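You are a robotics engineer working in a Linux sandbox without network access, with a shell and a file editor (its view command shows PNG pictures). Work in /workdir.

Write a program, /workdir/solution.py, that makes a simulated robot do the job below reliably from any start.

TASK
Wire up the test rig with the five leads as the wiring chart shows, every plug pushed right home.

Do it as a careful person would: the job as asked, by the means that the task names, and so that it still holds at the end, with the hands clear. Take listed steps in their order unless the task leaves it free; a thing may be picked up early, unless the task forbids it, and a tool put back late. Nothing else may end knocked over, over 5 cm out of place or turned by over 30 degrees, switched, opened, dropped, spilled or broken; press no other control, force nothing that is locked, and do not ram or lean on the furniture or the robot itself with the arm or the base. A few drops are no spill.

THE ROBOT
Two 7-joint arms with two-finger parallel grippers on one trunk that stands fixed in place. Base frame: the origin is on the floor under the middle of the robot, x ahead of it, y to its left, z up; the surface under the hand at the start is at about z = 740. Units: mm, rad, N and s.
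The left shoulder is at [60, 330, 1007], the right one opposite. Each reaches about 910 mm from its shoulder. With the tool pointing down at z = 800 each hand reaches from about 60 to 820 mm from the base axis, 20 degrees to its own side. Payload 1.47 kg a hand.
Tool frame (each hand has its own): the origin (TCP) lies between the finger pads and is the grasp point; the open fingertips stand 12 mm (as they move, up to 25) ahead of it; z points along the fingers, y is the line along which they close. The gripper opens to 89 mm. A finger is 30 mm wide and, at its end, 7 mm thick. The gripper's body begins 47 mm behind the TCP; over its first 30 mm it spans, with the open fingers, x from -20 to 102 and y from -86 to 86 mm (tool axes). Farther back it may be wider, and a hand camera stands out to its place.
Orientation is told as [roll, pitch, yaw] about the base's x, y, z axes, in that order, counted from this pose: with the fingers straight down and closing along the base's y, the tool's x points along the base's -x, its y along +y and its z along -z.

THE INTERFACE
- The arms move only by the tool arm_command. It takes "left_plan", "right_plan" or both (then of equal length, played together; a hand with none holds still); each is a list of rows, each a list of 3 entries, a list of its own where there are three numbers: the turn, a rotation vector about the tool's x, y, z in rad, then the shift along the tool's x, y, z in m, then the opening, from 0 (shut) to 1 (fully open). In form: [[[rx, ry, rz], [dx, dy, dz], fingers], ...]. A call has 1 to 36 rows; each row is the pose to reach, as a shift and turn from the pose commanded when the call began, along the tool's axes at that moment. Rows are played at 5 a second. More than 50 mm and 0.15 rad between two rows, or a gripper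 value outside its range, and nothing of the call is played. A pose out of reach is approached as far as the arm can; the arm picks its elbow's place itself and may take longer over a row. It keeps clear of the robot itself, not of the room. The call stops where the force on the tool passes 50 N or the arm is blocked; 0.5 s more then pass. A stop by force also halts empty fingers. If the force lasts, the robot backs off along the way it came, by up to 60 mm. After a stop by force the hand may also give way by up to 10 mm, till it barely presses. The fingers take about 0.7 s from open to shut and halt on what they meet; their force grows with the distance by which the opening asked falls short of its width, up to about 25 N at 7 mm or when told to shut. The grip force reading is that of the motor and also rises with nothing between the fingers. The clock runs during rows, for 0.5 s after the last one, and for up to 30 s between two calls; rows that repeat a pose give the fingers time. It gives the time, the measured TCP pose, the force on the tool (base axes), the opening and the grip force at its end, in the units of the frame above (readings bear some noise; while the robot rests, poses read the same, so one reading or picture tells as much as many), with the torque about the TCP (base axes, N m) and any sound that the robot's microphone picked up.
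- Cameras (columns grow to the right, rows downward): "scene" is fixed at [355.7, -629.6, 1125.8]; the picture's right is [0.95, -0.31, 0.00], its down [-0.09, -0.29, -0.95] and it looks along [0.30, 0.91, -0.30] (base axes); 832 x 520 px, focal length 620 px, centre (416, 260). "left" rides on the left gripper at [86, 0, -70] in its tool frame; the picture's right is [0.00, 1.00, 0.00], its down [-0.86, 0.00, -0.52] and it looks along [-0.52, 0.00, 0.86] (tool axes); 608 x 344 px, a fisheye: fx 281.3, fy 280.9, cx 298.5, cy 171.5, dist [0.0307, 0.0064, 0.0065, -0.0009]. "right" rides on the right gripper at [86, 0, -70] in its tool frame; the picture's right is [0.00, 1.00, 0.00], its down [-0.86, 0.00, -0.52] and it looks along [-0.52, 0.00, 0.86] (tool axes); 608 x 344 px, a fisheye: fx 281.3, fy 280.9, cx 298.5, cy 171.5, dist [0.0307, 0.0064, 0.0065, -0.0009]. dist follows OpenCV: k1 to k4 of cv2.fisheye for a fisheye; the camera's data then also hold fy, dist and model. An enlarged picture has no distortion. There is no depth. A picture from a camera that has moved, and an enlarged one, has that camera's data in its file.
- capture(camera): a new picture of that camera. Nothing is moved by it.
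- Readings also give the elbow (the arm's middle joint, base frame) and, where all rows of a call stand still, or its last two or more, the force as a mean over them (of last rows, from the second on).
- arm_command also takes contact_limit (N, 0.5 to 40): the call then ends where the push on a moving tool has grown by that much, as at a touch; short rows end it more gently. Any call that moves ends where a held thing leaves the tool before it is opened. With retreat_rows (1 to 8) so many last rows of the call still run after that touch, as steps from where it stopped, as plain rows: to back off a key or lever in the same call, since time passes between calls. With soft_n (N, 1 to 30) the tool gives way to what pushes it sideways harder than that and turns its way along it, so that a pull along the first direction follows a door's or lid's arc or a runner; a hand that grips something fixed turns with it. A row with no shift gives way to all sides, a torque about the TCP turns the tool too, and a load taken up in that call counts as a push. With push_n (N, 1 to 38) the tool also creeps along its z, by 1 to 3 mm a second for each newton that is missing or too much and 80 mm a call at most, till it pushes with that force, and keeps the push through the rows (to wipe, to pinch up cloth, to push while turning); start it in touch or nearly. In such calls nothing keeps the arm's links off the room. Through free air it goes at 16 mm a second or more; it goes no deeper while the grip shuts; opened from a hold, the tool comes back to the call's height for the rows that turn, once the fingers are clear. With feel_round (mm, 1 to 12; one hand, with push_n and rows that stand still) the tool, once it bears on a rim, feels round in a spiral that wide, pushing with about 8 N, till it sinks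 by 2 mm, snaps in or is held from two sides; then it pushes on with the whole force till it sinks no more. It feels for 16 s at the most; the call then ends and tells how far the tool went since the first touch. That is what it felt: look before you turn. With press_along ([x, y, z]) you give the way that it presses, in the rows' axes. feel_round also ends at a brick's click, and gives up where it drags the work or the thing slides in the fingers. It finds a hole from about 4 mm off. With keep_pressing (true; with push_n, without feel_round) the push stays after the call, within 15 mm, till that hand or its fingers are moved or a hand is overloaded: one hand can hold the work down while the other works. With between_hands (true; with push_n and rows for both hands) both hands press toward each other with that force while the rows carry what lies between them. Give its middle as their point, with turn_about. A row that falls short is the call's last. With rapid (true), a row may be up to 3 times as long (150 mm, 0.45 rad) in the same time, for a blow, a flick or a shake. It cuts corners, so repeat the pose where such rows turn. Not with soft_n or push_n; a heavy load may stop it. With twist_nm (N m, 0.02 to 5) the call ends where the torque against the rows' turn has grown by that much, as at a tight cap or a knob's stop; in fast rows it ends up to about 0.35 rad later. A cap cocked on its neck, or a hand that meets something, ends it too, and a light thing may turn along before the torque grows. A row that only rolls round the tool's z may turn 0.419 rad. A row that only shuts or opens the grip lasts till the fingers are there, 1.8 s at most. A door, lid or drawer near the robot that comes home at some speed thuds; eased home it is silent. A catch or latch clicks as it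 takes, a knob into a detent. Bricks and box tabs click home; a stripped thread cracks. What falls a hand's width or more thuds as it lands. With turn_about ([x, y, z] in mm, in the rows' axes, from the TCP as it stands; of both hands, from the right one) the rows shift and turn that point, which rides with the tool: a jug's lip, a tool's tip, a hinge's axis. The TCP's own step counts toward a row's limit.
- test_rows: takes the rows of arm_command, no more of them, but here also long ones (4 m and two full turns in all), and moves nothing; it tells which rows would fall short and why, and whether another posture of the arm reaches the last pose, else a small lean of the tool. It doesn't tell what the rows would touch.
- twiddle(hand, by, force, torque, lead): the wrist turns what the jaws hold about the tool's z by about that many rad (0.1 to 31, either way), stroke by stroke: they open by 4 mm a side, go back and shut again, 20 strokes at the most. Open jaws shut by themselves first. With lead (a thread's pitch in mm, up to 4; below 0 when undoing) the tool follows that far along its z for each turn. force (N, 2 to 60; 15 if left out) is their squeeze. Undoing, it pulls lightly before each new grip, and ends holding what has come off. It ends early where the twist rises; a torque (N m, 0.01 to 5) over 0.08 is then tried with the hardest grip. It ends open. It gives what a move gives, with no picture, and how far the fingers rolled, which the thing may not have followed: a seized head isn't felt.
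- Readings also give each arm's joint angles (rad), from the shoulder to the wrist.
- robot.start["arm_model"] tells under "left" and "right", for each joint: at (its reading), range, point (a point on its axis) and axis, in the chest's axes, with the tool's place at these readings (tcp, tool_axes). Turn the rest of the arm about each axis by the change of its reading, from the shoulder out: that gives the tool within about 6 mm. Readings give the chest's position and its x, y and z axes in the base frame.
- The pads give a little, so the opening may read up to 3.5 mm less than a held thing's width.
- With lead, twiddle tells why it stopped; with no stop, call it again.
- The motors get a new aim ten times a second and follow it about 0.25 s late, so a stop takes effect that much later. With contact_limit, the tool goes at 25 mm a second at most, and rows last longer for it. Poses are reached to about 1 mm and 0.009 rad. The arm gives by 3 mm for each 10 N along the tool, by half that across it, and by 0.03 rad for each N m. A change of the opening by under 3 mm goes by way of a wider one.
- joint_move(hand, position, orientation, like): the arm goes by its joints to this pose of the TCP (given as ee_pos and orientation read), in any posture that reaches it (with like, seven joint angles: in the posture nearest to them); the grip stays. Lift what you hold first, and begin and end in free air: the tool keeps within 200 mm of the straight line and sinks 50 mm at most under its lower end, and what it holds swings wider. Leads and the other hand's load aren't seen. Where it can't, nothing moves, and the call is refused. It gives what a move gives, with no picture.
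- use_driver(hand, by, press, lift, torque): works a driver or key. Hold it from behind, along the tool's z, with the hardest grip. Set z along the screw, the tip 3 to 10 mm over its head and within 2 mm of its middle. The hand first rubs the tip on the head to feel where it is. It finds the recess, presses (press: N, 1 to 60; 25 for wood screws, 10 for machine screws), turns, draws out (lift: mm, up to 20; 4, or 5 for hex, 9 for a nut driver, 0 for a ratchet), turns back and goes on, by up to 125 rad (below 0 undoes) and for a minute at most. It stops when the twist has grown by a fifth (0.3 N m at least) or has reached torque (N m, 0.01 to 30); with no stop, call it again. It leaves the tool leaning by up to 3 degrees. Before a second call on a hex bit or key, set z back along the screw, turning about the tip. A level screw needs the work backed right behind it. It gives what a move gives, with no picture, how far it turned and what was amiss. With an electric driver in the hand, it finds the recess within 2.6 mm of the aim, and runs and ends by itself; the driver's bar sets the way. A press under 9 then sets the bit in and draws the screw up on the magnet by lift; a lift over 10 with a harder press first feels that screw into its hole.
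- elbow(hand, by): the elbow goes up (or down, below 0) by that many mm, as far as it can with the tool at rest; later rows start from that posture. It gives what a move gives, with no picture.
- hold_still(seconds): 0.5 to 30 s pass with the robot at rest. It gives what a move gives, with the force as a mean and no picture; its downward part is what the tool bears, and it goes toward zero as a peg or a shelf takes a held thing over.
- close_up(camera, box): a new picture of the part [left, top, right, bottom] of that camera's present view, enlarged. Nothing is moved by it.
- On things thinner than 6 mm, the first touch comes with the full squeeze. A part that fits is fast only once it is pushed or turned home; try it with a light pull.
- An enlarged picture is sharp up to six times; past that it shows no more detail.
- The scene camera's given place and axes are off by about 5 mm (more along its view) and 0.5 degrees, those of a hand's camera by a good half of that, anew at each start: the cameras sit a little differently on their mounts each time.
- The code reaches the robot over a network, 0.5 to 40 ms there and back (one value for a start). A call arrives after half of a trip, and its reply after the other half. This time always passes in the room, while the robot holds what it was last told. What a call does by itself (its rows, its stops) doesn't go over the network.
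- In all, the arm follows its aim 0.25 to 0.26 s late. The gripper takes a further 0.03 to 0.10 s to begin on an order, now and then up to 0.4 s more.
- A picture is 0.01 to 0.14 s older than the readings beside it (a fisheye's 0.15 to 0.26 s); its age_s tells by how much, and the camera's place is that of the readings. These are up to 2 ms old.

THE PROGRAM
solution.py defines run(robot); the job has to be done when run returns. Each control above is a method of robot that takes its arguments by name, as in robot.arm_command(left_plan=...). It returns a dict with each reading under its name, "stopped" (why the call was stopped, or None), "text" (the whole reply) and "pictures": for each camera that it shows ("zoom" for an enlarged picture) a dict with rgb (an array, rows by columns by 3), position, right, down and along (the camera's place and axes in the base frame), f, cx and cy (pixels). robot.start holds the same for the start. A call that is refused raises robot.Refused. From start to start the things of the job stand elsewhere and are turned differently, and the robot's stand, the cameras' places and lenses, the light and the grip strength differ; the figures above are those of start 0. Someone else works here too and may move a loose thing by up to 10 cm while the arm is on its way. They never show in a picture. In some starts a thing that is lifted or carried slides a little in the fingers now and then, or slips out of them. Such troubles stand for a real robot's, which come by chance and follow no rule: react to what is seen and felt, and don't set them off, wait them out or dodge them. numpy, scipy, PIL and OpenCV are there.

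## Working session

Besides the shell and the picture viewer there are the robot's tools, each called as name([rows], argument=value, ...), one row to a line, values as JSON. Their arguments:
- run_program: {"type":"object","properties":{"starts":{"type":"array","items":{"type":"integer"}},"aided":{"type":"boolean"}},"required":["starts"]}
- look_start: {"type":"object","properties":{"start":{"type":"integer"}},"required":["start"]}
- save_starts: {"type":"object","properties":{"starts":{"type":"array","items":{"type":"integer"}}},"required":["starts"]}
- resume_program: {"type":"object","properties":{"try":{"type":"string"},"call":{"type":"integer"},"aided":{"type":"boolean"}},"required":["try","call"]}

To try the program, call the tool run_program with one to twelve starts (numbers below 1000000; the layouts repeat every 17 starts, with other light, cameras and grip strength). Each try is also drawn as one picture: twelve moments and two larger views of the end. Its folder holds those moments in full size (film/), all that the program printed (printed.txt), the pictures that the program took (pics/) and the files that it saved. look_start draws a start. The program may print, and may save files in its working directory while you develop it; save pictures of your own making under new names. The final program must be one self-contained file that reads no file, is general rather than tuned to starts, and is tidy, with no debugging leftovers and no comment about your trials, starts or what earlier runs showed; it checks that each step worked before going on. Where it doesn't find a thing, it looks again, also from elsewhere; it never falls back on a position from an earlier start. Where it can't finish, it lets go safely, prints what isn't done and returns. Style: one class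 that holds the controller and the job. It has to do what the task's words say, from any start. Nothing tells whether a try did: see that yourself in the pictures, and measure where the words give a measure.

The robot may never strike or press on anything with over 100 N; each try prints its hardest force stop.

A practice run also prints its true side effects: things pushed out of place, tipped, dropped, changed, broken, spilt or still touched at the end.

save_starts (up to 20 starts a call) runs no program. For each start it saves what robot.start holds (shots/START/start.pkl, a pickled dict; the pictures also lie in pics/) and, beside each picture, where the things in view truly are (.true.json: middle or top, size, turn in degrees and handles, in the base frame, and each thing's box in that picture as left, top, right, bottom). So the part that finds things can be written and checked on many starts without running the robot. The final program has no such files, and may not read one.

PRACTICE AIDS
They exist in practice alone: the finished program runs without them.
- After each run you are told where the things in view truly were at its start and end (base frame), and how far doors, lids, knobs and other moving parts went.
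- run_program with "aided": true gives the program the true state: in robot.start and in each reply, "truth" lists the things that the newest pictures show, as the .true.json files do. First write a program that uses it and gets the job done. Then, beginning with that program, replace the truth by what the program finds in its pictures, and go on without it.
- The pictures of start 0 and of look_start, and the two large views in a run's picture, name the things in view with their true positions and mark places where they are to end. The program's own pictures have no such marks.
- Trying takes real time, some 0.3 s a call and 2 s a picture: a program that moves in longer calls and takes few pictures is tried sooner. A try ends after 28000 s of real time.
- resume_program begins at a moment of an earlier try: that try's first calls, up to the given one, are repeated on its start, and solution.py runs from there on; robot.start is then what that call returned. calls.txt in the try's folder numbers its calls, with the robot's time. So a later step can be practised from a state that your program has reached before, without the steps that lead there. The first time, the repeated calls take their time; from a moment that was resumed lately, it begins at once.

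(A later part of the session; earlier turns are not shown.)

```bash
cd /workdir; cat src/a_head.py src/b_arm.py
```

```text
"""Wire up the test rig: five leads, ten plugs, each pushed home as the chart shows."""
import contextlib
import itertools

import cv2
import numpy as np
from scipy.ndimage import gaussian_filter1d
from scipy.optimize import least_squares
from scipy.spatial.distance import cdist
from scipy.spatial.transform import Rotation

# Lengths are mm and angles rad. The rig's frame has its origin on the bench under the 12 V
# socket, x into the sockets and y to the left.
BENCH_Z = 740.0
SOCKET_HEIGHT = 34.0
SOCKETS = {  # name: (y in the rig's frame, kind)
    "12 V": (0, "power"), "24 V": (-42, "power"),
    "FUSE IN": (-104, "power"), "FUSE OUT": (-146, "power"),
    "POWER": (-208, "power"), "MOTOR": (-250, "motor"), "DATA": (-292, "signal"),
    "MOTOR IN": (-354, "motor"),
    "SPEED": (-416, "signal"), "AUX 1": (-458, "signal"), "AUX 2": (-500, "signal"),
    "RADIO OUT": (-562, "signal"),
}
CHART = [("12 V", "FUSE IN"), ("FUSE OUT", "POWER"), ("MOTOR", "MOTOR IN"),
         ("DATA", "SPEED"), ("AUX 2", "RADIO OUT")]
USED = [name for pair in CHART for name in pair]
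RIM = {"power": (19.7, 16.1), "motor": (22.1, 12.5), "signal": (20.1, 12.5)}  # width, height
# Length, width and height of a plug's body and nose. A plug's frame has its origin where the two
# meet, and x along the nose. A stretch of cable is taken in the same way as a plug's body.
BODY = {"power": (26.0, 17.0, 13.0), "motor": (26.0, 20.0, 12.0), "signal": (26.0, 16.0, 12.0),
        "cable": (26.0, 3.5, 4.5)}
NOSE = {"power": (13.0, 11.7, 8.1), "motor": (9.0, 14.0, 4.5), "signal": (9.0, 12.0, 4.5)}
ROUNDING = 1.2
SILHOUETTE = [(-22, 0), (-11, -7), (0, -7), (11, -7), (22, 0), (11, 7), (0, 7), (-11, 7), (-22, 0)]
CABLE_STEPS = 51  # a cable's length in steps of 5 mm
MAP_X, MAP_Y = (-360, 10), (-720, 100)  # the part of the bench that is mapped
SURVEY_Y = (-60, -275, -490)  # where the bench is looked at
SECOND_Y = (-5, -165, -385, -540)  # where it is looked at again if a plug is missing
MAT_Y = (-610, 25)  # where plugs may be put down
WALL_Y = 92.0  # the wall beside the bench, in the rig's frame

# A lead is a springy U. It is either drawn over the bench by one plug, or hoisted clear and
# landed: the hanging plug touches down first, and stays the farther from the held one the more
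# the hand sweeps sideways on its way down. If neither plug can be taken, the lead is lifted by
# its cable and laid out afresh.
SKIM, CARRY, TOUCHDOWN, HOISTED = 30.0, 70.0, 245.0, 330.0  # heights of the held plug
HOIST_TILT = -0.3  # the hand leans forward up there, which keeps the rig within reach
SWEEPS = (-16.0, 0.0, 55.0, 110.0)
LANDING_X = -48.0

HANDS = ("left", "right")
TOOL_DOWN = np.diag([-1.0, 1.0, -1.0])
CAMERA_MOUNT = np.array([86.0, 0.0, -70.0])
SHOULDER = {"left": (60.0, 330.0), "right": (60.0, -330.0)}
REACH = 728.0  # from the shoulder to a plug, seen from above
MAX_OPENING = 89.0
FINGER_WIDTH = 30.0
FINGER_REACH = 25.0  # of the nearly shut fingertips beyond the TCP
GRIP_BACK = 19.5  # from the front of a plug's body to the middle of the fingers
GRIP_LEAN = -0.04
TIP_GAP = 2.0  # between the fingertips and the bench
HUB = {"left": (450.0, 230.0, 1030.0), "right": (450.0, -150.0, 1030.0)}
PARK = {"left": (400.0, 300.0, 1080.0), "right": (400.0, -400.0, 1080.0)}
# Postures at the hub. The last joint has a gap in its range just where the hand faces the
# rig, so there are postures on either side of it.
POSTURES = {
    "left": [(1.3, 0.5, -1.5, 2.2, 0.6, 1.2, 2.9), (1.5, 1.1, -1.9, 2.2, 1.0, 1.6, 2.5),
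             (0.25, -0.2, 0.0, 2.0, 0.0, 1.3, -2.9), (0.0, -0.2, 0.3, 2.0, 0.0, 1.3, -2.9)],
    "right": [(0.4, -0.2, 0.0, 2.0, 0.0, 1.3, -2.7), (-1.0, 0.4, 1.5, 2.1, -0.4, 1.2, -2.4),
              (1.6, 0.8, -1.7, 2.1, 0.8, 1.4, 2.8)],
}
UP = np.array([0.0, 0.0, 1.0])
MOST_STEPS, TIME_LIMIT = 200, 4500.0  # after which the job is given up


def turned(vector):
    """The rotation matrix of a rotation vector."""
    return cv2.Rodrigues(np.asarray(vector, float))[0]


def turn_of(matrix):
    """The rotation vector of a rotation matrix."""
    return Rotation.from_matrix(matrix).as_rotvec()


def axes_of(yaw, pitch=0.0, roll=0.0):
    """Axes turned by roll, pitch and yaw about x, y and z, in that order."""
    return turned((0, 0, yaw)) @ turned((0, pitch, 0)) @ turned((roll, 0, 0))


def tool_axes(yaw, pitch=0.0, roll=0.0):
    return axes_of(yaw, pitch, roll) @ TOOL_DOWN


def yaw_of(axes):
    return np.arctan2(axes[1, 0], axes[0, 0])


def wrapped(angle):
    return (angle + np.pi) % (2 * np.pi) - np.pi


def heading(yaw):
    return np.stack([np.cos(yaw), np.sin(yaw)], axis=-1)


def ramp(values, full, none):
    """1 where the values are at `full` or beyond, falling to 0 at `none`."""
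    return np.clip((values - none) / (full - none), 0, 1)


def plug_at(kind, at, yaw=0.0, **more):
    """A plug as the planner sees it: the middle of its body and its yaw, in the rig's frame."""
    return dict(kind=kind, at=np.asarray(at, float), yaw=yaw, **more)


def seated(name):
    """The plug that is home in this socket."""
    y, kind = SOCKETS[name]
    return plug_at(kind, (-13, y), socket=name)


def around(plug, spots):
    """Places on the bench that are given along and across a plug."""
    ahead = heading(plug["yaw"])
    return plug["at"] + np.asarray(spots) @ np.array([ahead, ahead[::-1] * (-1, 1)])


def free_course(ends):
    """The course that a lead takes from its left to its right plug when nothing bears on it."""
    spread = np.linalg.norm(ends[0]["at"] - ends[1]["at"])
    back, bulge = 0.33 * spread - 188, 0.45 * max(104 - spread, 0)
    points = np.vstack([around(ends[0], [(-13, 0), (back, bulge)]), around(ends[1], [(back, -bulge), (-13, 0)])])
    part = np.linspace(0, 1, 40)[:, None]
    return ((1 - part) ** (3, 2, 1, 0) * part ** (0, 1, 2, 3) * (1, 3, 3, 1)) @ points


def evenly(course):
    """A course as points one millimetre apart."""
    lengths = np.r_[0, np.cumsum(np.linalg.norm(np.diff(course, axis=0), axis=1))]
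    return np.transpose([np.interp(np.arange(lengths[-1]), lengths, part) for part in course.T])


def on_cable(course, part, turn):
    """The stretch at this part of a cable's length as a plug, turned from the cable's way."""
    course = evenly(course)
    index = int(part * len(course))
    along = course[index + 10] - course[index - 10]
    yaw = wrapped(np.arctan2(along[1], along[0]) + turn)
    return plug_at("cable", course[index] + (GRIP_BACK - BODY["cable"][0] / 2) * heading(yaw), yaw, part=part)


def project(view, points):
    """Pixels of base-frame points in an enlarged (undistorted) picture."""
    local = (np.asarray(points, float) - view["position"]) @ view["axes"].T
    return view["centre"] + view["f"] * local[..., :2] / np.maximum(local[..., 2:], 1e-3)


def sample(image, pixels):
    """Bilinear samples of an image at a 2-D array of pixels."""
    pixels = np.asarray(pixels, np.float32)
    return cv2.remap(image, pixels[..., 0], pixels[..., 1], cv2.INTER_LINEAR,
                     borderMode=cv2.BORDER_REPLICATE)


def inside(view, pixels, margin=0):
    size = np.array(view["rgb"].shape[1::-1]) - 1
    return ((pixels >= margin) & (pixels <= size - margin)).all(axis=-1)


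def remounted(view, error):
    """The view with a shift (mm) and turn (rad) of the camera on its mount applied."""
    return dict(view, position=view["position"] + error[:3] @ view["axes"],
                axes=turned(error[3:]) @ view["axes"])


class Wiring:
    """The controller and the job."""

    def __init__(self, robot):
        self.robot = robot
        self.state = robot.start
        self.model = {hand: self.read_model(robot.start, hand) for hand in HANDS}
        self.aim = {hand: self.pose(hand) for hand in HANDS}
        self.opening = {hand: MAX_OPENING for hand in HANDS}
        self.mount = {hand: np.zeros(6) for hand in HANDS}
        self.rig = {}  # hand: x, y, z and yaw of the rig as that hand's camera sees it
        self.calibrated = False
        self.wall = 480.0  # a cautious value until the rig is found
        self.grip = None  # the held plug's pose in the tool's frame
        self.pictures = {}  # survey pictures that are up to date
        self.wired = set()  # sockets with a plug in them
        self.checked = set()  # those of them that were seen to be home since the last pop
        self.inspected = False  # whether the last look at all plugs has begun
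        self.misses = []  # places where taking a plug failed
        self.tried = []  # moves since the last lead was finished

    # ---------------------------------------------------------------- arm model

    @staticmethod
    def read_model(start, hand):
        model = {key: np.array(value, float) for key, value in start["arm_model"][hand].items()}
        origin, axes = np.array(start["chest position"]), np.array(start["chest axes"])
        return {"at": model["at"], "range": model["range"],
                "point": origin + model["point"] @ axes, "tcp": origin + model["tcp"] @ axes,
                "axis": model["axis"] @ axes / np.linalg.norm(model["axis"], axis=1)[:, None],
                "tool": (model["tool_axes"] @ axes).T}

    def forward(self, hand, joints):
        """TCP, tool axes, joint points and joint axes at these joint angles."""
        model = self.model[hand]
        turn, shift = np.eye(3), np.zeros(3)
        points, axes = np.zeros((7, 3)), np.zeros((7, 3))
        for i in range(7):
            point, axis = model["point"][i], model["axis"][i]
            points[i], axes[i] = turn @ point + shift, turn @ axis
            step = turned(axis * (joints[i] - model["at"][i]))
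            shift = shift + turn @ (point - step @ point)
            turn = turn @ step
        return turn @ model["tcp"] + shift, turn @ model["tool"], points, axes

    def ik_step(self, hand, joints, position, axes):
        """One least-motion step toward a pose, the way the robot's own controller takes it."""
        low, high = self.model[hand]["range"].T
        tcp, tool, points, joint_axes = self.forward(hand, joints)
        jacobian = np.vstack([np.cross(joint_axes, tcp - points).T / 1000, joint_axes.T])
        error = np.r_[(position - tcp) / 1000, turn_of(axes @ tool.T)]
        free, fixed = np.ones(7), np.zeros(7)
        for _ in range(2):
            part = jacobian * free
            step = fixed + part.T @ np.linalg.solve(part @ part.T + 2e-6 * np.eye(6),
                                                    error - jacobian @ fixed)
            over = (joints + step < low) | (joints + step > high)
            if not over.any():
                break
            fixed = np.where(over, np.clip(joints + step, low, high) - joints, 0)
            free = np.where(over, 0.0, 1.0)
        step *= min(1.0, 0.3 / max(np.abs(step).max(), 1e-9))
        return np.clip(joints + step, low, high)

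    def wall_gap(self, hand, joints):
        """The least distance of elbow, wrist and gripper from the wall."""
        tcp, tool, points, _ = self.forward(hand, joints)
        return min(self.wall - points[3, 1] - 135, self.wall - points[4, 1] - 80,
                   self.hand_gap(tcp, tool))

    def hand_gap(self, tcp, tool):
        """The distance of the half-shut gripper and its camera from the wall."""
        outline = np.array([(x, side * y, z) for side in (-1, 1) for x, y, z in
                            ((15, 70, -70), (-15, 70, -70), (35, 52, -120), (-35, 52, -120),
                             (104, 18, -65), (-64, 20, -110), (0, 50, -250))])
        return self.wall - (tcp + outline @ tool.T)[:, 1].max()

    def swing_gap(self, hand, postures):
        """The least distance from the wall while the joints turn evenly from posture to posture."""
        return min(self.wall_gap(hand, joints) for first, second in zip(postures, postures[1:])
                   for joints in np.linspace(first, second, 15))

    def rehearse(self, hand, joints, poses):
        """The arm's strain along straight moves through the poses (None if it would fall
        short or come near the wall) and its joint angles at the end. Where the left arm's last
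        joint nears its lower end, the robot swings that elbow toward the wall by itself."""
        joints = np.array(joints, float)
        strain, nearest = 0.0, min(4, self.wall_gap(hand, joints) - 2)
        lowest = min(-3.0, joints[6] - 0.01) if hand == "left" else -np.inf
        for position, axes in poses:
            start, start_axes, _, _ = self.forward(hand, joints)
            turn = turn_of(axes @ start_axes.T)
            count = int(1 + max(np.linalg.norm(position - start) / 20, np.linalg.norm(turn) / 0.08))
            for part in np.r_[np.arange(1, count + 1) / count, 1, 1]:
                joints = self.ik_step(hand, joints, start + part * (position - start),
                                      turned(part * turn) @ start_axes)
                gap = self.wall_gap(hand, joints)
                elbow = self.forward(hand, joints)[2][3]
                if gap < nearest or elbow[2] < 960 or joints[6] < lowest:
                    return None, joints
                strain = max(strain, 1 - gap / 30, (1090 - elbow[2]) / 100,
                             (abs(joints[6]) - 2.9) / 0.2, (1.0 - joints[3]) / 0.3)
            tcp, tool, _, _ = self.forward(hand, joints)
            if np.linalg.norm(tcp - position) > 1 or np.linalg.norm(turn_of(axes @ tool.T)) > 0.01:
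                return None, joints
        return strain, joints

    def hub_postures(self, hand):
        for seed in POSTURES[hand]:
            joints = np.array(seed)
            for _ in range(25):
                joints = self.ik_step(hand, joints, np.array(HUB[hand]), TOOL_DOWN)
            yield joints

    def best_posture(self, hand, poses):
        """(strain, posture at the hub) from which the poses are best reached, or None."""
        found = [(self.rehearse(hand, joints, poses)[0], joints) for joints in self.hub_postures(hand)]
        return min((item for item in found if item[0] is not None), key=lambda item: item[0],
                   default=None)

    # ---------------------------------------------------------------- motion

    def pose(self, hand):
        roll, pitch, yaw = self.state[hand + "_orientation"]
        return np.array(self.state[hand + "_ee_pos"], float), tool_axes(yaw, pitch, roll)

    def joints(self, hand):
        return np.array(self.state[hand + "_joint angles"], float)

    def force(self, hand):
        return np.array(self.state[hand + "_force"], float)

    def move(self, hand, position=None, axes=None, opening=None, pace=35.0, rest=1, eased=False, **options):
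        """A straight move, `pace` mm a row, then `rest` still rows. True unless it was stopped."""
        start, start_axes = self.aim[hand]
        position = start if position is None else np.asarray(position, float)
        axes = start_axes if axes is None else axes
        if opening is not None:
            self.opening[hand] = min(opening, MAX_OPENING)
        shift, turn = start_axes.T @ (position - start), turn_of(start_axes.T @ axes)
        count = int(max(np.ceil(np.linalg.norm(shift) / pace), np.ceil(np.linalg.norm(turn) / 0.12), 1))
        if eased:
            count = int(1.5 * count) + 3
        if count + rest > 36:
            middle = (start + position) / 2, start_axes @ turned(turn / 2)
            return (self.move(hand, *middle, pace=pace, rest=0, eased=eased, **options)
                    and self.move(hand, position, axes, pace=pace, rest=rest, eased=eased, **options))
        parts = np.r_[np.arange(1, count + 1) / count, np.ones(rest)]
        rows = [[(part * turn).tolist(), (part * shift / 1000).tolist(), self.opening[hand] / MAX_OPENING]
                for part in (parts ** 2 * (3 - 2 * parts) if eased else parts)]
        self.state = self.robot.arm_command(**{hand + "_plan": rows}, **options)
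        if "pop" in self.state["text"].partition("heard")[2]:
            self.checked.clear()
        stopped = bool(self.state["stopped"])
        self.aim[hand] = self.pose(hand) if stopped else (position, axes)
        return not stopped

    def travel(self, hand, position, axes=None, **options):
        """A move through free air that has to arrive."""
        if not self.move(hand, position, axes, **options):
            raise RuntimeError(f"the {hand} arm was stopped: {self.state['stopped']}")
        if np.linalg.norm(self.pose(hand)[0] - self.aim[hand][0]) > 6:
            self.aim[hand] = self.pose(hand)
            print('   short', position, self.pose(hand)[0], self.joints('left'), self.joints('right'), self.state['text'][-200:])  #DBG
            raise RuntimeError(f"the {hand} arm fell short")

    def rise(self, hand, height):
        position = self.aim[hand][0]
        if position[2] < height - 1:
            self.travel(hand, np.r_[position[:2], height], rest=0)

    def take_posture(self, hand, joints):
        """Change the arm's posture at the hub, far from the wall and the rig; by way of another
        posture if the direct way swings near the wall or the robot refuses it."""
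        self.rise(hand, 900)
        hub = np.array(HUB[hand])
        for axes in [self.aim[hand][1], *(tool_axes(yaw) for yaw in (0, -0.4, 0.4, -0.8, 0.8))]:
            if self.rehearse(hand, self.joints(hand), [(hub, axes)])[0] is not None:
                self.travel(hand, hub, axes)
                break
        ways = [[joints]] + [[detour, joints] for detour in self.hub_postures(hand)]
        for way in sorted(ways, key=lambda way: -min(self.swing_gap(hand, [self.joints(hand), *way]), 0)):
            with contextlib.suppress(self.robot.Refused):
                for posture in way:
                    self.state = self.robot.joint_move(hand=hand, position=hub.tolist(),
                                                       orientation=[0.0, 0.0, 0.0], like=posture.tolist())
                    self.aim[hand] = self.pose(hand) if self.state["stopped"] else (hub, TOOL_DOWN)
                    if self.state["stopped"]:
                        raise RuntimeError(f"the {hand} arm was stopped: {self.state['stopped']}")
                return
        raise RuntimeError(f"the {hand} arm found no way into another posture")

    def make_room(self, hand):
        """Lift this hand clear of the bench and park the other one."""
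        other = HANDS[hand == "left"]
        if np.linalg.norm(self.aim[other][0] - PARK[other]) > 20:
            self.park(other)
        self.rise(hand, 870)

    def within_easy_reach(self, hand, poses):
        strain = self.rehearse(hand, self.joints(hand), poses)[0]
        return strain is not None and strain < 0.4

    def prepare(self, hand, poses):
        """Bring the arm into a posture from which it can pass through the poses."""
        self.make_room(hand)
        if self.within_easy_reach(hand, poses):
            return
        strain = self.rehearse(hand, self.joints(hand), poses)[0]
        best = self.best_posture(hand, poses)
        if best is None and strain is None:
            raise RuntimeError(f"the {hand} arm cannot get there")
        if strain is None or (best is not None and best[0] < strain - 0.2):
            self.take_posture(hand, best[1])

    def park(self, hand):
        self.rise(hand, 900)
        goal = [(np.array(PARK[hand]), TOOL_DOWN)]
        if self.rehearse(hand, self.joints(hand), goal)[0] is None:
            self.take_posture(hand, self.best_posture(hand, goal)[1])
        self.travel(hand, *goal[0], rest=0)

    # ---------------------------------------------------------------- cameras

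    def look(self, hand, box):
        """An enlarged picture of the hand's camera, taken at rest, with its mount error applied."""
        picture = self.robot.close_up(camera=hand, box=[int(edge) for edge in box])["pictures"]["zoom"]
        tcp, tool = self.pose(hand)
        raw = {"rgb": picture["rgb"].astype(np.float32), "f": picture["f"],
               "centre": np.array([picture["cx"], picture["cy"]]),
               "position": tcp + tool @ CAMERA_MOUNT,
               "axes": np.array([picture["right"], picture["down"], picture["along"]]),
               "tcp": tcp, "tool": tool, "opening": self.state[hand + "_opening"]}
        return dict(remounted(raw, self.mount[hand]), raw=raw)

    def look_from(self, hand, position, axes, box, opening=None):
        self.prepare(hand, [(position, axes)])
        self.travel(hand, position, axes, opening=opening, rest=6)
        return self.look(hand, box)
```

```bash
cd /workdir; cat src/c_rig.py src/d_plug.py
```

```text
    # ---------------------------------------------------------------- finding the rig

    @staticmethod
    def from_rig(rig, points):
        return np.asarray(points, float) @ axes_of(rig[3]).T + rig[:3]

    @staticmethod
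    def to_rig(rig, points):
        return (np.asarray(points, float) - rig[:3]) @ axes_of(rig[3])

    def spot_rig(self, view):
        """The rig's rough pose, from its red, green and purple modules; None if not in view."""
        red, green, blue = np.moveaxis(cv2.GaussianBlur(view["rgb"], (0, 0), 1.0) + 3, -1, 0)
        modules = [((red > 1.7 * green) & (red > 1.7 * blue), -170, -80),
                   ((green > 1.2 * red) & (green > 1.12 * blue), -524, -392),
                   ((blue > 1.3 * green) & (red > 1.08 * green), -586, -538)]

        def scores(poses):
            total = []
            for mask, low, high in modules:
                across = np.linspace(low + 4, high - 4, 5)
                on = [(x, y, z) for y in across for x, z in ((0, 10), (0, 20), (3, 56), (60, 56))]
                off = ([(-12, y, 0) for y in across] + [(85, y, 56) for y in across]
                       + [(x, y, 56) for x in (10, 30, 50) for y in (low - 8, high + 8)])
                local = np.array(on + off, float)
                cos, sin = np.cos(poses[:, 2:]), np.sin(poses[:, 2:])
                points = np.stack([poses[:, :1] + cos * local[:, 0] - sin * local[:, 1],
                                   poses[:, 1:2] + sin * local[:, 0] + cos * local[:, 1],
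                                   BENCH_Z + local[:, 2] + 0 * cos], axis=-1)
                pixels = project(view, points)
                hits = sample(mask.astype(np.float32), pixels) * inside(view, pixels)
                total.append(hits[:, :len(on)].mean(axis=1) - hits[:, len(on):].mean(axis=1))
            return np.mean(total, axis=0)

        best, span = np.array([630.0, 420.0, 0.0]), np.array([200.0, 180.0, 0.3])
        for counts in ((41, 37, 13), (15, 15, 15)):
            grid = [np.linspace(-1, 1, count) for count in counts]
            poses = best + span * np.array(list(itertools.product(*grid)))
            values = scores(poses)
            best, span = poses[values > values.max() - 0.02].mean(axis=0), np.array([14, 14, 0.06])
        return np.array([best[0], best[1], BENCH_Z, best[2]]) if values.max() > 0.45 else None

    def rim_image(self, view, rig, name, half, step):
        """The rig's face round a socket, seen square on, bright where it has the rim's colour."""
        y, kind = SOCKETS[name]
        across, up = np.meshgrid(np.arange(-half[0], half[0] + step / 2, step),
                                 np.arange(-half[1], half[1] + step / 2, step))
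        local = np.stack([0 * up, y + across, SOCKET_HEIGHT + up], axis=-1)
        patch = sample(view["rgb"], project(view, self.from_rig(rig, local)))
        red, green, blue = np.moveaxis(patch, -1, 0)
        return {"power": green - blue / 2, "motor": red - blue, "signal": patch.min(axis=-1)}[kind]

    def find_sockets(self, view, rig, reach, names=SOCKETS):
        """{name: pixel of its middle} of the sockets found within `reach` of their expected places."""
        step, matches = 0.25, {}
        for name in names:
            y, kind = SOCKETS[name]
            if inside(view, project(view, self.from_rig(rig, (0, y, SOCKET_HEIGHT))), 10):
                width, height = (2 * round(size / step / 2) + 1 for size in RIM[kind])
                ring = np.pad(np.pad(np.zeros((height - 22, width - 22)), 11, constant_values=1), 6)
                half = [reach + step * (size // 2) for size in ring.shape[::-1]]
                matches[name] = cv2.matchTemplate(self.rim_image(view, rig, name, half, step),
                                                  ring.astype(np.float32), cv2.TM_CCOEFF_NORMED)
        if not matches:
            return {}
        near = np.ones((25, 25), np.uint8)
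        together = sum(np.maximum(cv2.dilate(match, near), 0) ** 4 for match in matches.values())
        row, column = np.argwhere(together >= together.max() - 1e-6).mean(axis=0)
        found = {}
        for name, match in matches.items():
            rows, columns = np.indices(match.shape)
            match = np.where(np.hypot(rows - row, columns - column) < 30, match, 0)
            if match.max() > 0.72:
                up, across = np.array(np.unravel_index(match.argmax(), match.shape)) * step - reach
                shifted = np.r_[self.from_rig(rig, (0, across, up)), rig[3]]
                middle = self.rim_middle(view, shifted, name)
                if middle is not None:
                    found[name] = project(view, middle)
        return found

    def rim_middle(self, view, rig, name):
        """A socket's middle, from the four outer edges of its rim; None unless all are there."""
        y, kind = SOCKETS[name]
        size, step = np.array(RIM[kind]), 0.05
        half = np.round(size / 2 + 3)
        corners = [(0, y + a * (size[0] / 2 + 1), SOCKET_HEIGHT + b * (size[1] / 2 + 1))
                   for a in (-1, 1) for b in (-1, 1)]
        if not inside(view, project(view, self.from_rig(rig, corners))).all():
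            return None
        image = self.rim_image(view, rig, name, half, step)
        middle = []
        for axis in (0, 1):
            places = np.arange(image.shape[1 - axis]) * step - half[axis]
            band = np.abs(np.arange(image.shape[axis]) * step - half[1 - axis]) < 0.3 * size[1 - axis]
            slope = gaussian_filter1d(np.compress(band, image, axis).mean(axis=axis), 3, order=1)
            edges = []
            for side in (-1, 1):
                rise = np.where(np.abs(places - side * size[axis] / 2) < 1.5, -side * slope, 0)
                weight = np.maximum(rise - 0.4 * rise.max(), 0)
                if rise.max() <= 0:
                    return None
                edges.append(weight @ places / weight.sum())
            if abs(edges[1] - edges[0] - size[axis]) > 0.1 * size[axis]:
                return None
            middle.append(np.mean(edges))
        return self.from_rig(rig, (0, y + middle[0], SOCKET_HEIGHT + middle[1]))

    def adjust(self, hand, sightings, rough, slack):
        """Fit the camera's mount error and the rig's pose to the sightings; the rms miss in mm."""
        def misses(values):
            parts = [values[:3] / 3, values[3:6] / 0.01, (values[6:] - rough) / slack]
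            for raw, found in sightings:
                view = remounted(raw, values[:6])
                points = self.from_rig(values[6:], [(0, SOCKETS[name][0], SOCKET_HEIGHT) for name in found])
                scale = np.linalg.norm(points - view["position"], axis=1)[:, None] / view["f"]
                parts.append(((project(view, points) - list(found.values())) * scale / 0.15).ravel())
            return np.concatenate(parts)

        fit = least_squares(misses, np.r_[self.mount[hand], self.rig[hand]], loss="soft_l1", f_scale=2.0,
                            x_scale=[1, 1, 1, 0.005, 0.005, 0.005, 1, 1, 1, 0.005])
        self.mount[hand], self.rig[hand] = fit.x[:6], fit.x[6:]
        return 0.15 * np.sqrt(np.mean(fit.fun[10:] ** 2))

    def calibrate(self, hand, rough, slack):
        """Look at the sockets from several sides to learn where the rig and the camera truly are.
        `slack` holds the expected errors of the rig's rough pose."""
        middle = {"left": -250, "right": -510}[hand]
        stances = [(0, 210, 0.0, -0.3), (-70, 150, -0.35, -0.05), (70, 150, 0.35, -0.05),
                   (0, 125, 0.0, -0.5), (130 if hand == "left" else 40, 190, 0.0, -0.2),
                   (-30, 170, 0.2, -0.35), (30, 170, -0.2, -0.15)]
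        self.rig[hand], sightings = rough, []
        for aside, distance, yaw, pitch in stances:
            rig = self.rig[hand]
            yaw *= -1 if hand == "left" else 1
            axes = tool_axes(rig[3] + yaw, pitch)
            target = self.from_rig(rig, (0, middle + aside, SOCKET_HEIGHT))
            position = target - axes @ (CAMERA_MOUNT + distance * np.array([-0.48, 0, 0.877]))
            position[2] = max(position[2], BENCH_Z + 120)
            try:
                view = self.look_from(hand, position, axes, (168, 40, 428, 300), MAX_OPENING)
            except RuntimeError:
                continue
            found = self.find_sockets(view, rig, 10 if sightings else 20)
            if len(found) >= 2:
                sightings.append((view["raw"], found))
                miss = self.adjust(hand, sightings, rough, slack)
                if len(sightings) >= 5 and miss < 0.4:
                    return True
        return len(sightings) >= 3 and miss < 0.5

    def find_rig(self):
        for position, pitch in (((430, 180, 1100), -0.25), ((500, 120, 1120), -0.3), ((380, 240, 1080), -0.2)):
            view = self.look_from("left", np.array(position, float), tool_axes(0, pitch),
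                                  (60, 0, 540, 344), MAX_OPENING)
            rough = self.spot_rig(view)
            if rough is not None and self.calibrate("left", rough, (20, 20, 0.5, 0.05)):
                self.wall = self.from_rig(self.rig["left"], (0, WALL_Y, 0))[1]
                self.calibrated = self.calibrate("right", self.rig["left"], (0.6, 0.6, 0.4, 0.0015))
                if self.calibrated:
                    return
        raise RuntimeError("the test rig was not found")

    # ---------------------------------------------------------------- seeing plugs

    @staticmethod
    def outline(view, kind, origin, axes, usable=None):
        """Points of a plug's silhouette (in its own frame, one rounding radius inside its
        surface) and their outward directions in the picture."""
        (length, width, height), (nose, nose_width, nose_height) = BODY[kind], NOSE[kind]
        boxes = [(-length, 0, width, height, ROUNDING), (-2, nose, nose_width, nose_height, ROUNDING / 2),
                 (-length - 14, -length, 8.6, 8.6, 0)]
        hulls = []
        for back, front, wide, high, radius in boxes:
            corners = np.array(list(itertools.product(
                (back + radius, front - radius), (radius - wide / 2, wide / 2 - radius),
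                (radius - high / 2, high / 2 - radius))))
            pixels = project(view, origin + corners @ axes.T).astype(np.float32)
            order = cv2.convexHull(pixels, returnPoints=False).ravel()
            hulls.append((corners[order], pixels[order], radius))
        scale = view["f"] / np.linalg.norm(origin - view["position"])
        found = []
        for index, (corners, pixels, radius) in enumerate(hulls[:2]):
            for a, b in zip(range(len(corners)), np.roll(range(len(corners)), -1)):
                run = pixels[b] - pixels[a]
                count = int(np.linalg.norm(run) / scale / 0.8)
                for part in (np.arange(count) + 0.5) / max(count, 1):
                    normal = np.array([run[1], -run[0]]) / np.linalg.norm(run)
                    pixel = pixels[a] + part * run + normal * radius * scale
                    if all(cv2.pointPolygonTest(hull, pixel.tolist(), True) < -(edge + 0.4) * scale
                           for other, (_, hull, edge) in enumerate(hulls) if other != index):
                        found.append([*(corners[a] + part * (corners[b] - corners[a])), *normal, radius])
        found = np.array(found)
        if usable is not None:
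            found = found[usable(found[:, :3])]
        return found[:, :3], found[:, 3:5], found[:, 5]

    @staticmethod
    def on_outline(view, outline, origin, axes):
        """The pixels of an outline at one pose or a stack of poses, and pixels per mm there."""
        points, normals, radii = outline
        points = origin[..., None, :] + points @ np.swapaxes(axes, -1, -2)
        scale = view["f"] / ((points - view["position"]) @ view["axes"][2])
        return project(view, points) + normals * (radii * scale)[..., None], scale

    def fit_plug(self, view, kind, origin, axes, freedom, usable=None):
        """Fit a plug's pose to the edges in a picture. `freedom` holds the expected errors along
        and about the plug's axes. Gives the pose and the share of the outline that was found."""
        def posed(values):
            return origin + axes @ (values[:3] * freedom[:3]), axes @ turned(values[3:] * freedom[3:])

        values = np.zeros(6)
        pixel = np.linalg.norm(origin - view["position"]) / view["f"]  # in mm
        for reach in (2.0, 1.2, 0.8, 0.6):
            outline = self.outline(view, kind, *posed(values), usable)
            normals = outline[1]
            pixels, scale = self.on_outline(view, outline, *posed(values))
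            steps = np.linspace(-1, 1, 41) * (reach + 2 * pixel)
            colours = sample(view["rgb"], pixels[:, None] + normals[:, None] * (scale[:, None] * steps)[..., None])
            blur = max(0.12, 0.5 * pixel) / (steps[1] - steps[0])
            slopes = gaussian_filter1d(np.sqrt(colours), blur, axis=1, order=1, mode="nearest")
            strength = np.linalg.norm(slopes, axis=-1) * blur
            peak = (strength * np.exp(-0.7 * (steps / steps[-1]) ** 2)).argmax(axis=1)
            crest = np.where(np.abs(np.arange(41) - peak[:, None]) <= 1.5 * blur + 1, strength, 0) ** 3 + 1e-12
            edges = pixels + normals * (scale * (crest @ steps) / crest.sum(axis=1))[:, None]
            weight = np.minimum(strength[np.arange(len(peak)), peak] / 0.35, 1)
            noise = 0.1 + 0.4 * pixel

            def misses(values):
                return ((self.on_outline(view, outline, *posed(values))[0] - edges) * normals).sum(axis=1) / scale

            for _ in range(4):
                miss = misses(values)
                slope = np.transpose([misses(values + step) - miss for step in np.eye(6) * 0.01]) / 0.01
                trust = weight / (1 + (miss / (noise * reach / 0.6)) ** 2) ** 2 / noise ** 2 / 4
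                values = values - np.linalg.solve((slope.T * trust) @ slope + np.eye(6),
                                                  (slope.T * trust) @ miss + values)
        self.dbg = (edges, pixels, weight, misses(values), noise)
        return *posed(values), np.mean(weight * (np.abs(misses(values)) < 0.15 + 1.6 * pixel))

    def search_plug(self, view, kind, origin, axes, shifts, turns, freedom, usable=None):
        """Fit a plug, beginning with whichever of these shifts and turns about its body's middle
        (in its own frame) puts its outline on the strongest edges."""
        blurred = cv2.GaussianBlur(np.sqrt(view["rgb"]), (0, 0),
                                   0.5 * view["f"] / np.linalg.norm(origin - view["position"]))
        half = np.array([BODY[kind][0] / 2, 0, 0])
        middles = origin + (np.array(list(itertools.product(*shifts))) - half) @ axes.T
        best = (-1, None, None)
        for turn in itertools.product(*turns):
            trial = axes @ turned(turn)
            outline = self.outline(view, kind, origin + (trial - axes) @ half, trial, usable)
            pixels, scale = self.on_outline(view, outline, middles + trial @ half, trial)
            step = outline[1] * scale[..., None]
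            contrast = np.linalg.norm(sample(blurred, pixels + step) - sample(blurred, pixels - step), axis=-1)
            scores = np.sqrt(contrast).mean(axis=1)
            if scores.max() > best[0]:
                best = (scores.max(), middles[scores.argmax()] + trial @ half, trial)
        return self.fit_plug(view, kind, *best[1:], np.array(freedom), usable)

    @staticmethod
    def has_colour(view, kind, origin, axes):
        """Whether the top of a plug at this pose may have its kind's colour. Glare pales them all."""
        top = np.array(list(itertools.product(range(-23, -2, 2), range(-6, 7, 2), [6])))
        colour = np.median(sample(view["rgb"], project(view, origin + top @ axes.T)[None])[0], axis=0)
        red, green, _ = (colour - colour[2]) / (colour.max() + 1)
        return {"power": green > 0.45 * red and (green > 0.13 or colour.max() > 250),
                "motor": red > 0.2 and green < 0.35, "signal": red < 0.22}[kind]

    def lying_plug(self, view, kind, origin, axes):
        """Fit a plug that lies flat within a few millimetres of this pose."""
        return self.search_plug(view, kind, origin, axes, (range(-4, 5), range(-4, 5), [0]),
                                ([0], [0], np.linspace(-0.24, 0.24, 9)), (3, 3, 0.4, 0.03, 0.03, 0.1))

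    def propped_plug(self, view, kind, origin, axes):
        """Fit a plug that may lean on a cable."""
        return self.search_plug(view, kind, origin, axes, (range(-6, 7), range(-5, 6), (1, 4, 7)),
                                ((-0.4, 0, 0.4), (-0.2, 0, 0.2), (-0.2, -0.1, 0, 0.1, 0.2)),
                                (3, 3, 2, 0.3, 0.15, 0.1))
```

```bash
cd /workdir; cat src/e_survey.py src/dbg.py src/t_run.py
```

```text
    @staticmethod
    def bench_grid(height):
        """The points of the bench map, one a millimetre, in the rig's frame."""
        x, y = np.meshgrid(np.arange(MAP_X[0], MAP_X[1]), np.arange(MAP_Y[0], MAP_Y[1]), indexing="ij")
        return np.stack([x, y, np.full(x.shape, height)], axis=-1).astype(float)

    @staticmethod
    def on_map(image, points):
        """Samples of a bench map at a 2-D array of places (x, y)."""
        return sample(image, np.asarray(points)[..., 1::-1] - (MAP_Y[0], MAP_X[0]))

    def colour_maps(self, view, rig, height):
        """Maps from 0 to 1 of what looks like a plug or a cable of each kind at that height."""
        grid = self.bench_grid(height)
        pixels = project(view, self.from_rig(rig, grid))
        seen = inside(view, pixels, 1)
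        image = sample(view["rgb"], pixels)
        mat = seen & (grid[..., 0] > -240) & (grid[..., 0] < -10) & (grid[..., 1] > -590) & (grid[..., 1] < 50)
        clipped = image > 252
        image *= 100 / np.median(image[mat], axis=0)
        image = np.where(clipped, 1.08 * image.max(axis=-1, keepdims=True), image)
        grey = np.where(seen & (grid[..., 0] < -6), image.mean(axis=-1), 100)
        bench = cv2.medianBlur(np.clip(grey, 0, 255).astype(np.uint8), 51) + np.float32(5)
        red, green, blue = np.moveaxis(image / bench[..., None], -1, 0)
        least, most = np.minimum(red, blue), np.maximum(red, blue)
        maps = {"warm": np.maximum((red - blue - 0.15) / 0.2 * np.clip((green - blue) / 0.08, 0, 1),
                                   (np.minimum(red, green) - 1.01) / 0.08),
                "white": (least - 0.99) / 0.08,
                "power": (red - green - 2 * np.maximum(green - blue - 0.06, 0) - 0.1) / 0.25,
                "motor": (0.72 - most) / 0.15,
                "signal": (blue - red - 0.1) / 0.25, "seen": 1}
        return {name: (np.clip(values, 0, 1) * seen).astype(np.float32) for name, values in maps.items()}

    def find_plugs(self, view, rig, y):
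        """The plugs that lie on the bench in the part of it that the survey picture at y covers."""
        maps = self.colour_maps(view, rig, 8)
        grid = self.bench_grid(0)[::2, ::2, :2]
        wanted = ((grid[..., 0] > -275) & (grid[..., 0] < -18)
                  & (np.abs(np.clip(grid[..., 1], SURVEY_Y[-1], SURVEY_Y[0]) - y) < 125))
        yaws = np.linspace(-np.pi, np.pi, 40, endpoint=False)
        ahead = heading(yaws)
        guesses = []
        for kind, (nose, _, _) in NOSE.items():
            length, width, height = BODY[kind]
            body = cv2.GaussianBlur(maps["white" if kind == "signal" else "warm"], (0, 0), 1.5)
            cable = cv2.GaussianBlur(cv2.dilate(maps[kind], np.ones((3, 3))), (0, 0), 1.0)
            thick = cv2.GaussianBlur(body, (0, 0), 4)[::2, ::2] > 0.55
            places = grid[thick & wanted]
            if not len(places):
                continue

            def mean(image, *spots):
                return np.mean([self.on_map(image, places[:, None] + x * ahead + y * ahead[:, ::-1] * (-1, 1))
                                for x, y in spots], axis=0)

            side, back = width / 2 - 3, -length / 2
            filled = mean(body, *itertools.product((-9, 0, 9), (-side, side)), (nose / 2 - back, 0))
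            free = 1 - mean(body, *itertools.product((-6, 6), (-side - 10, side + 10)), (nose + 6 - back, 0),
                            (back - 9, side + 2), (back - 9, -side - 2))
            scores = filled * free * mean(cable, (back - 7, 0), (back - 12, 0), (back - 19, 0))
            while scores.max() > 0.35:
                index, turn = np.unravel_index(scores.argmax(), scores.shape)
                origin = np.r_[places[index] + ahead[turn] * length / 2, height / 2]
                guesses.append((scores.max(), kind, places[index], origin, yaws[turn]))
                scores[np.linalg.norm(places - places[index], axis=1) < 12] = 0
        plugs = []
        for score, kind, place, origin, yaw in sorted(guesses, key=lambda guess: -guess[0]):
            if all(np.linalg.norm(place - plug["at"]) > 16 or plug["quality"] < score + 0.8 for plug in plugs):
                origin, axes, share = self.lying_plug(view, kind, self.from_rig(rig, origin), axes_of(rig[3] + yaw))
                middle = self.to_rig(rig, origin - axes[:, 0] * BODY[kind][0] / 2)
                quality = share + score - 0.35 * (not self.has_colour(view, kind, origin, axes))
                if share > 0.55 and quality > 1.25:
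                    plugs.append(plug_at(kind, middle[:2], wrapped(yaw_of(axes) - rig[3]), quality=quality))
        return plugs

    def trace_cable(self, cable, plug, others):
        """Follow a plug's cable over its colour map. Gives {key of another plug: (score, path to
        it)}, and under None the best path of a cable's length that ends anywhere."""
        def boot(plug):
            return around(plug, (-22, 0))

        turns = np.linspace(-0.16, 0.16, 9)
        paths, headings = boot(plug)[None, None], np.array([plug["yaw"] + np.pi])
        bends, scores, ends = np.zeros(1), np.zeros(1), {}
        for step in range(1, CABLE_STEPS + 6):
            bends = np.clip(0.7 * bends[:, None] + turns, -0.35, 0.35)
            headings = headings[:, None] + bends
            places = paths[:, -1, None] + 5 * heading(headings)
            scores = scores[:, None] + self.on_map(cable, places) - 12 * turns ** 2
            order = np.argsort(-scores, axis=None)
            cells = np.c_[places.reshape(-1, 2) / 2.5, headings.ravel() / 0.15].round() @ (1e6, 1e3, 1)
            keep = order[np.sort(np.unique(cells[order], return_index=True)[1])[:400]]
            paths = np.concatenate([paths[keep // len(turns)], places.reshape(-1, 1, 2)[keep]], axis=1)
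            bends, headings, scores = bends.ravel()[keep], headings.ravel()[keep], scores.ravel()[keep]
            if step == CABLE_STEPS:
                ends[None] = (scores[0] / step, paths[0])
            for key, other in others.items() if step >= 40 else ():
                values = (scores - np.linalg.norm(paths[:, -1] - boot(other), axis=1)
                          - 8 * np.abs(wrapped(headings - other["yaw"])) - 1.5 * abs(step - CABLE_STEPS)) / step
                if values.max() > ends.get(key, (-np.inf,))[0]:
                    ends[key] = (values.max(), paths[values.argmax()])
        return ends

    # ---------------------------------------------------------------- surveying the bench

    def survey(self, stations, height=282, pitch=0.1):
        """Take those of the pictures at these stations that are missing or out of date."""
        rig = self.rig["left"]
        here = self.to_rig(rig, self.aim["left"][0])[1]
        for y in sorted(set(stations) - set(self.pictures), reverse=bool(here > SURVEY_Y[1])):
            self.make_room("left")
            position = self.from_rig(rig, (-146 + 370 * (pitch - 0.1), y, height))
            options = [tool_axes(rig[3] + yaw, pitch) for yaw in (0, -0.15, 0.15, -0.3, 0.3)]
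            axes = next((axes for axes in options if self.within_easy_reach("left", [(position, axes)])),
                        options[0])
            view = self.look_from("left", position, axes, (158, 0, 438, 280), MAX_OPENING)
            self.pictures[y] = {"maps": self.colour_maps(view, rig, 3), "plugs": self.find_plugs(view, rig, y)}

    def loose_plugs(self):
        plugs = []
        for plug in sorted((plug for picture in self.pictures.values() for plug in picture["plugs"]),
                           key=lambda plug: -plug["quality"]):
            room = sum(kind == plug["kind"] for name, (_, kind) in SOCKETS.items()
                       if name in USED and name not in self.wired)
            if (sum(other["kind"] == plug["kind"] for other in plugs) < room
                    and all(np.linalg.norm(plug["at"] - other["at"]) > (15 if plug["quality"] > 1.6 else 24)
                            for other in plugs)):
                plugs.append(plug)
        return plugs

    def mosaic(self):
        """The colour maps of the survey pictures, joined."""
        layers = [picture["maps"] for picture in self.pictures.values()]
        best = np.argmax([picture["maps"]["seen"] * (1000 - np.abs(np.arange(*MAP_Y) - y))
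                          for y, picture in self.pictures.items()], axis=0)
        return {kind: np.choose(best, [layer[kind] for layer in layers]) for kind in NOSE}

    def find_leads(self):
        """How the leads lie: each one's left and right end, its course, the pair of sockets that
        it is plugged into (or None) and how far it lies under each of the others."""
        maps, plugs = self.mosaic(), dict(enumerate(self.loose_plugs()))
        begun = {name: pair for pair in CHART for name in pair if self.wired & set(pair) == {name}}
        plugs.update((name, seated(name)) for name in begun)
        links = []
        for key, plug in plugs.items():
            cable = cv2.GaussianBlur(maps[plug["kind"]], (0, 0), 1.0)
            ridge = (cable - 0.6 * cv2.GaussianBlur(cable, (0, 0), 5.0)) / 0.75
            ridge[:10] = ridge[-20:] = ridge[:, :10] = ridge[:, -10:] = -1
            others = {i: other for i, other in plugs.items() if i != key and other["kind"] == plug["kind"]
                      and not (i in begun and key in begun)}
            for other, (score, path) in self.trace_cable(ridge, plug, others).items():
                rank = 0.1 * (key in begun) - 0.8 if other is None else score + 0.4 * (key in begun or other in begun)
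                links.append((rank, key, other, path))
        leads = [self.layout([seated(name) for name in pair]) for pair in CHART if self.wired.issuperset(pair)]
        unwired = [SOCKETS[pair[0]][1] for pair in CHART if not self.wired & set(pair)]
        for _, key, other, path in sorted(links, key=lambda link: -link[0]):
            socket = next((name for name in (key, other) if name in begun), None)
            if key not in plugs or other not in [None, *plugs] or not (socket or plugs[key]["kind"] in unwired):
                continue
            steps = np.diff(path, axis=0)
            yaws = np.unwrap(np.arctan2(steps[:, 1], steps[:, 0]))
            first = plugs.pop(key)
            second = plugs.pop(other, None) or plug_at(first["kind"], path[-1] + 22 * heading(yaws[-1]),
                                                       wrapped(yaws[-1]), hidden=True)
            order = 1 if yaws[-1] > yaws[0] else -1
            if socket is None:
                unwired.remove(first["kind"])
            elif other is None or (first["at"][1] - second["at"][1]) * order < 25:
                order = 1 if (key == socket) == (socket == begun[socket][0]) else -1
            leads.append(self.layout([first, second][::order], path[::order]))
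            leads[-1]["shown"] = self.on_map(maps[first["kind"]], evenly(path[::order])[None])[0]
        for (i, first), (j, second) in itertools.combinations(enumerate(leads), 2):
            verdicts = [] if first["pair"] or second["pair"] else self.crossings(first, second, maps)
            if verdicts:
                first["under"][j], second["under"][i] = 1 - np.mean(verdicts), np.mean(verdicts)
        return leads

    @staticmethod
    def layout(ends, course=None):
        sockets = {end.get("socket") for end in ends}
        return {"ends": ends, "course": free_course(ends) if course is None else course, "under": {},
                "pair": next((pair for pair in CHART if sockets & set(pair)), None), "done": None not in sockets}

    def crossings(self, first, second, maps):
        """For each crossing of two leads, whether the first is the one on top."""
        courses = [evenly(np.vstack([around(lead["ends"][0], (24, 0)), lead["course"], around(lead["ends"][1], (24, 0))]))
                   for lead in (first, second)]
        offsets = courses[0][:, None] - courses[1]
        nearest = np.linalg.norm(offsets, axis=-1).argmin(axis=1)
        offset, along = offsets[np.arange(len(nearest)), nearest], np.gradient(courses[1], axis=0)[nearest]
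        side = offset[:, 0] * along[:, 1] > offset[:, 1] * along[:, 0]
        verdicts = []
        for crossing in np.flatnonzero((side[1:] != side[:-1]) & (np.linalg.norm(offset[1:], axis=1) < 2.5)):
            unbroken = []
            for lead, course, index in zip((first, second), courses, (crossing, nearest[crossing])):
                from_tip = min(index, len(course) - index)
                colour = cv2.dilate(maps[lead["ends"][0]["kind"]], np.ones((3, 3)))
                shown = self.on_map(colour, course[None, max(index - 6, 0):index + 7]).min()
                unbroken.append(0.5 if from_tip < 42 else shown - 0.001 * from_tip)
            verdicts.append(unbroken[0] > unbroken[1])
        return verdicts


import pickle as _pk, time as _time, builtins as _bi, traceback as _tb
np.set_printoptions(precision=2, suppress=True, linewidth=170)
_N = [0]
def print(*a, **k):
    with open('dbg.txt', 'a') as f: _bi.print(*a, file=f, **k)
_look = Wiring.look
def _look2(self, hand, box):
    import inspect
    v = _look(self, hand, box)
    tag = [f.function for f in inspect.stack()[1:5]]
    d = dict(tag=tag, hand=hand, raw=dict(v["raw"], rgb=cv2.imencode('.png', v["rgb"].astype(np.uint8))[1]), mount=self.mount[hand].copy(), rig=self.rig.get(hand), t=self.state["t"], truth=getattr(self, 'last_truth', None), wired=set(self.wired), grip=self.grip, call=self.robot.calls)
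    with open('log.pkl', 'ab') as f: _pk.dump(d, f)
    if tag[0] != 'look_from': print('   [look', _N[0], tag[0], 'call', self.robot.calls, ']')
    _N[0] += 1
    return v
Wiring.look = _look2
class _Spy:
    def __init__(s, r): s.r = r; s.start = r.start; s.Refused = r.Refused; s.owner = None; s.calls = 0
    def __getattr__(s, n):
        f = getattr(s.r, n)
        def g(**kw):
            s.calls += 1
            out = f(**kw)
            if 'truth' in out and s.owner is not None and n == 'close_up': s.owner.last_truth = out['truth']
            if n != 'close_up':
                with open('calls.pkl', 'ab') as f2: _pk.dump((s.calls, n, kw, {k: v for k, v in out.items() if k not in ('pictures', 'truth', 'arm_model')}, s.owner.wall if s.owner else None), f2)
                extra = [x for x in out['text'].split('\n') if not x.startswith(('t:', 'left_', 'right_', 'chest', 'left joints', 'right joints', 'stops so', 'hardest'))]
                if extra: print('      >', out.get('t'), s.calls, n, [x[:90] for x in extra])
            return out
        return g

def run(robot):
    with open('calls.pkl', 'wb') as f: _pk.dump({k: v for k, v in robot.start.items() if k not in ('pictures', 'truth')}, f)
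    spy = _Spy(robot); w = Wiring(spy); spy.owner = w
    try:
        w.wire_up()
    except Exception:
        print(_tb.format_exc()); _bi.print(_tb.format_exc()[-200:])
    _bi.print('wired', len(w.wired), 'looks', _N[0])
```

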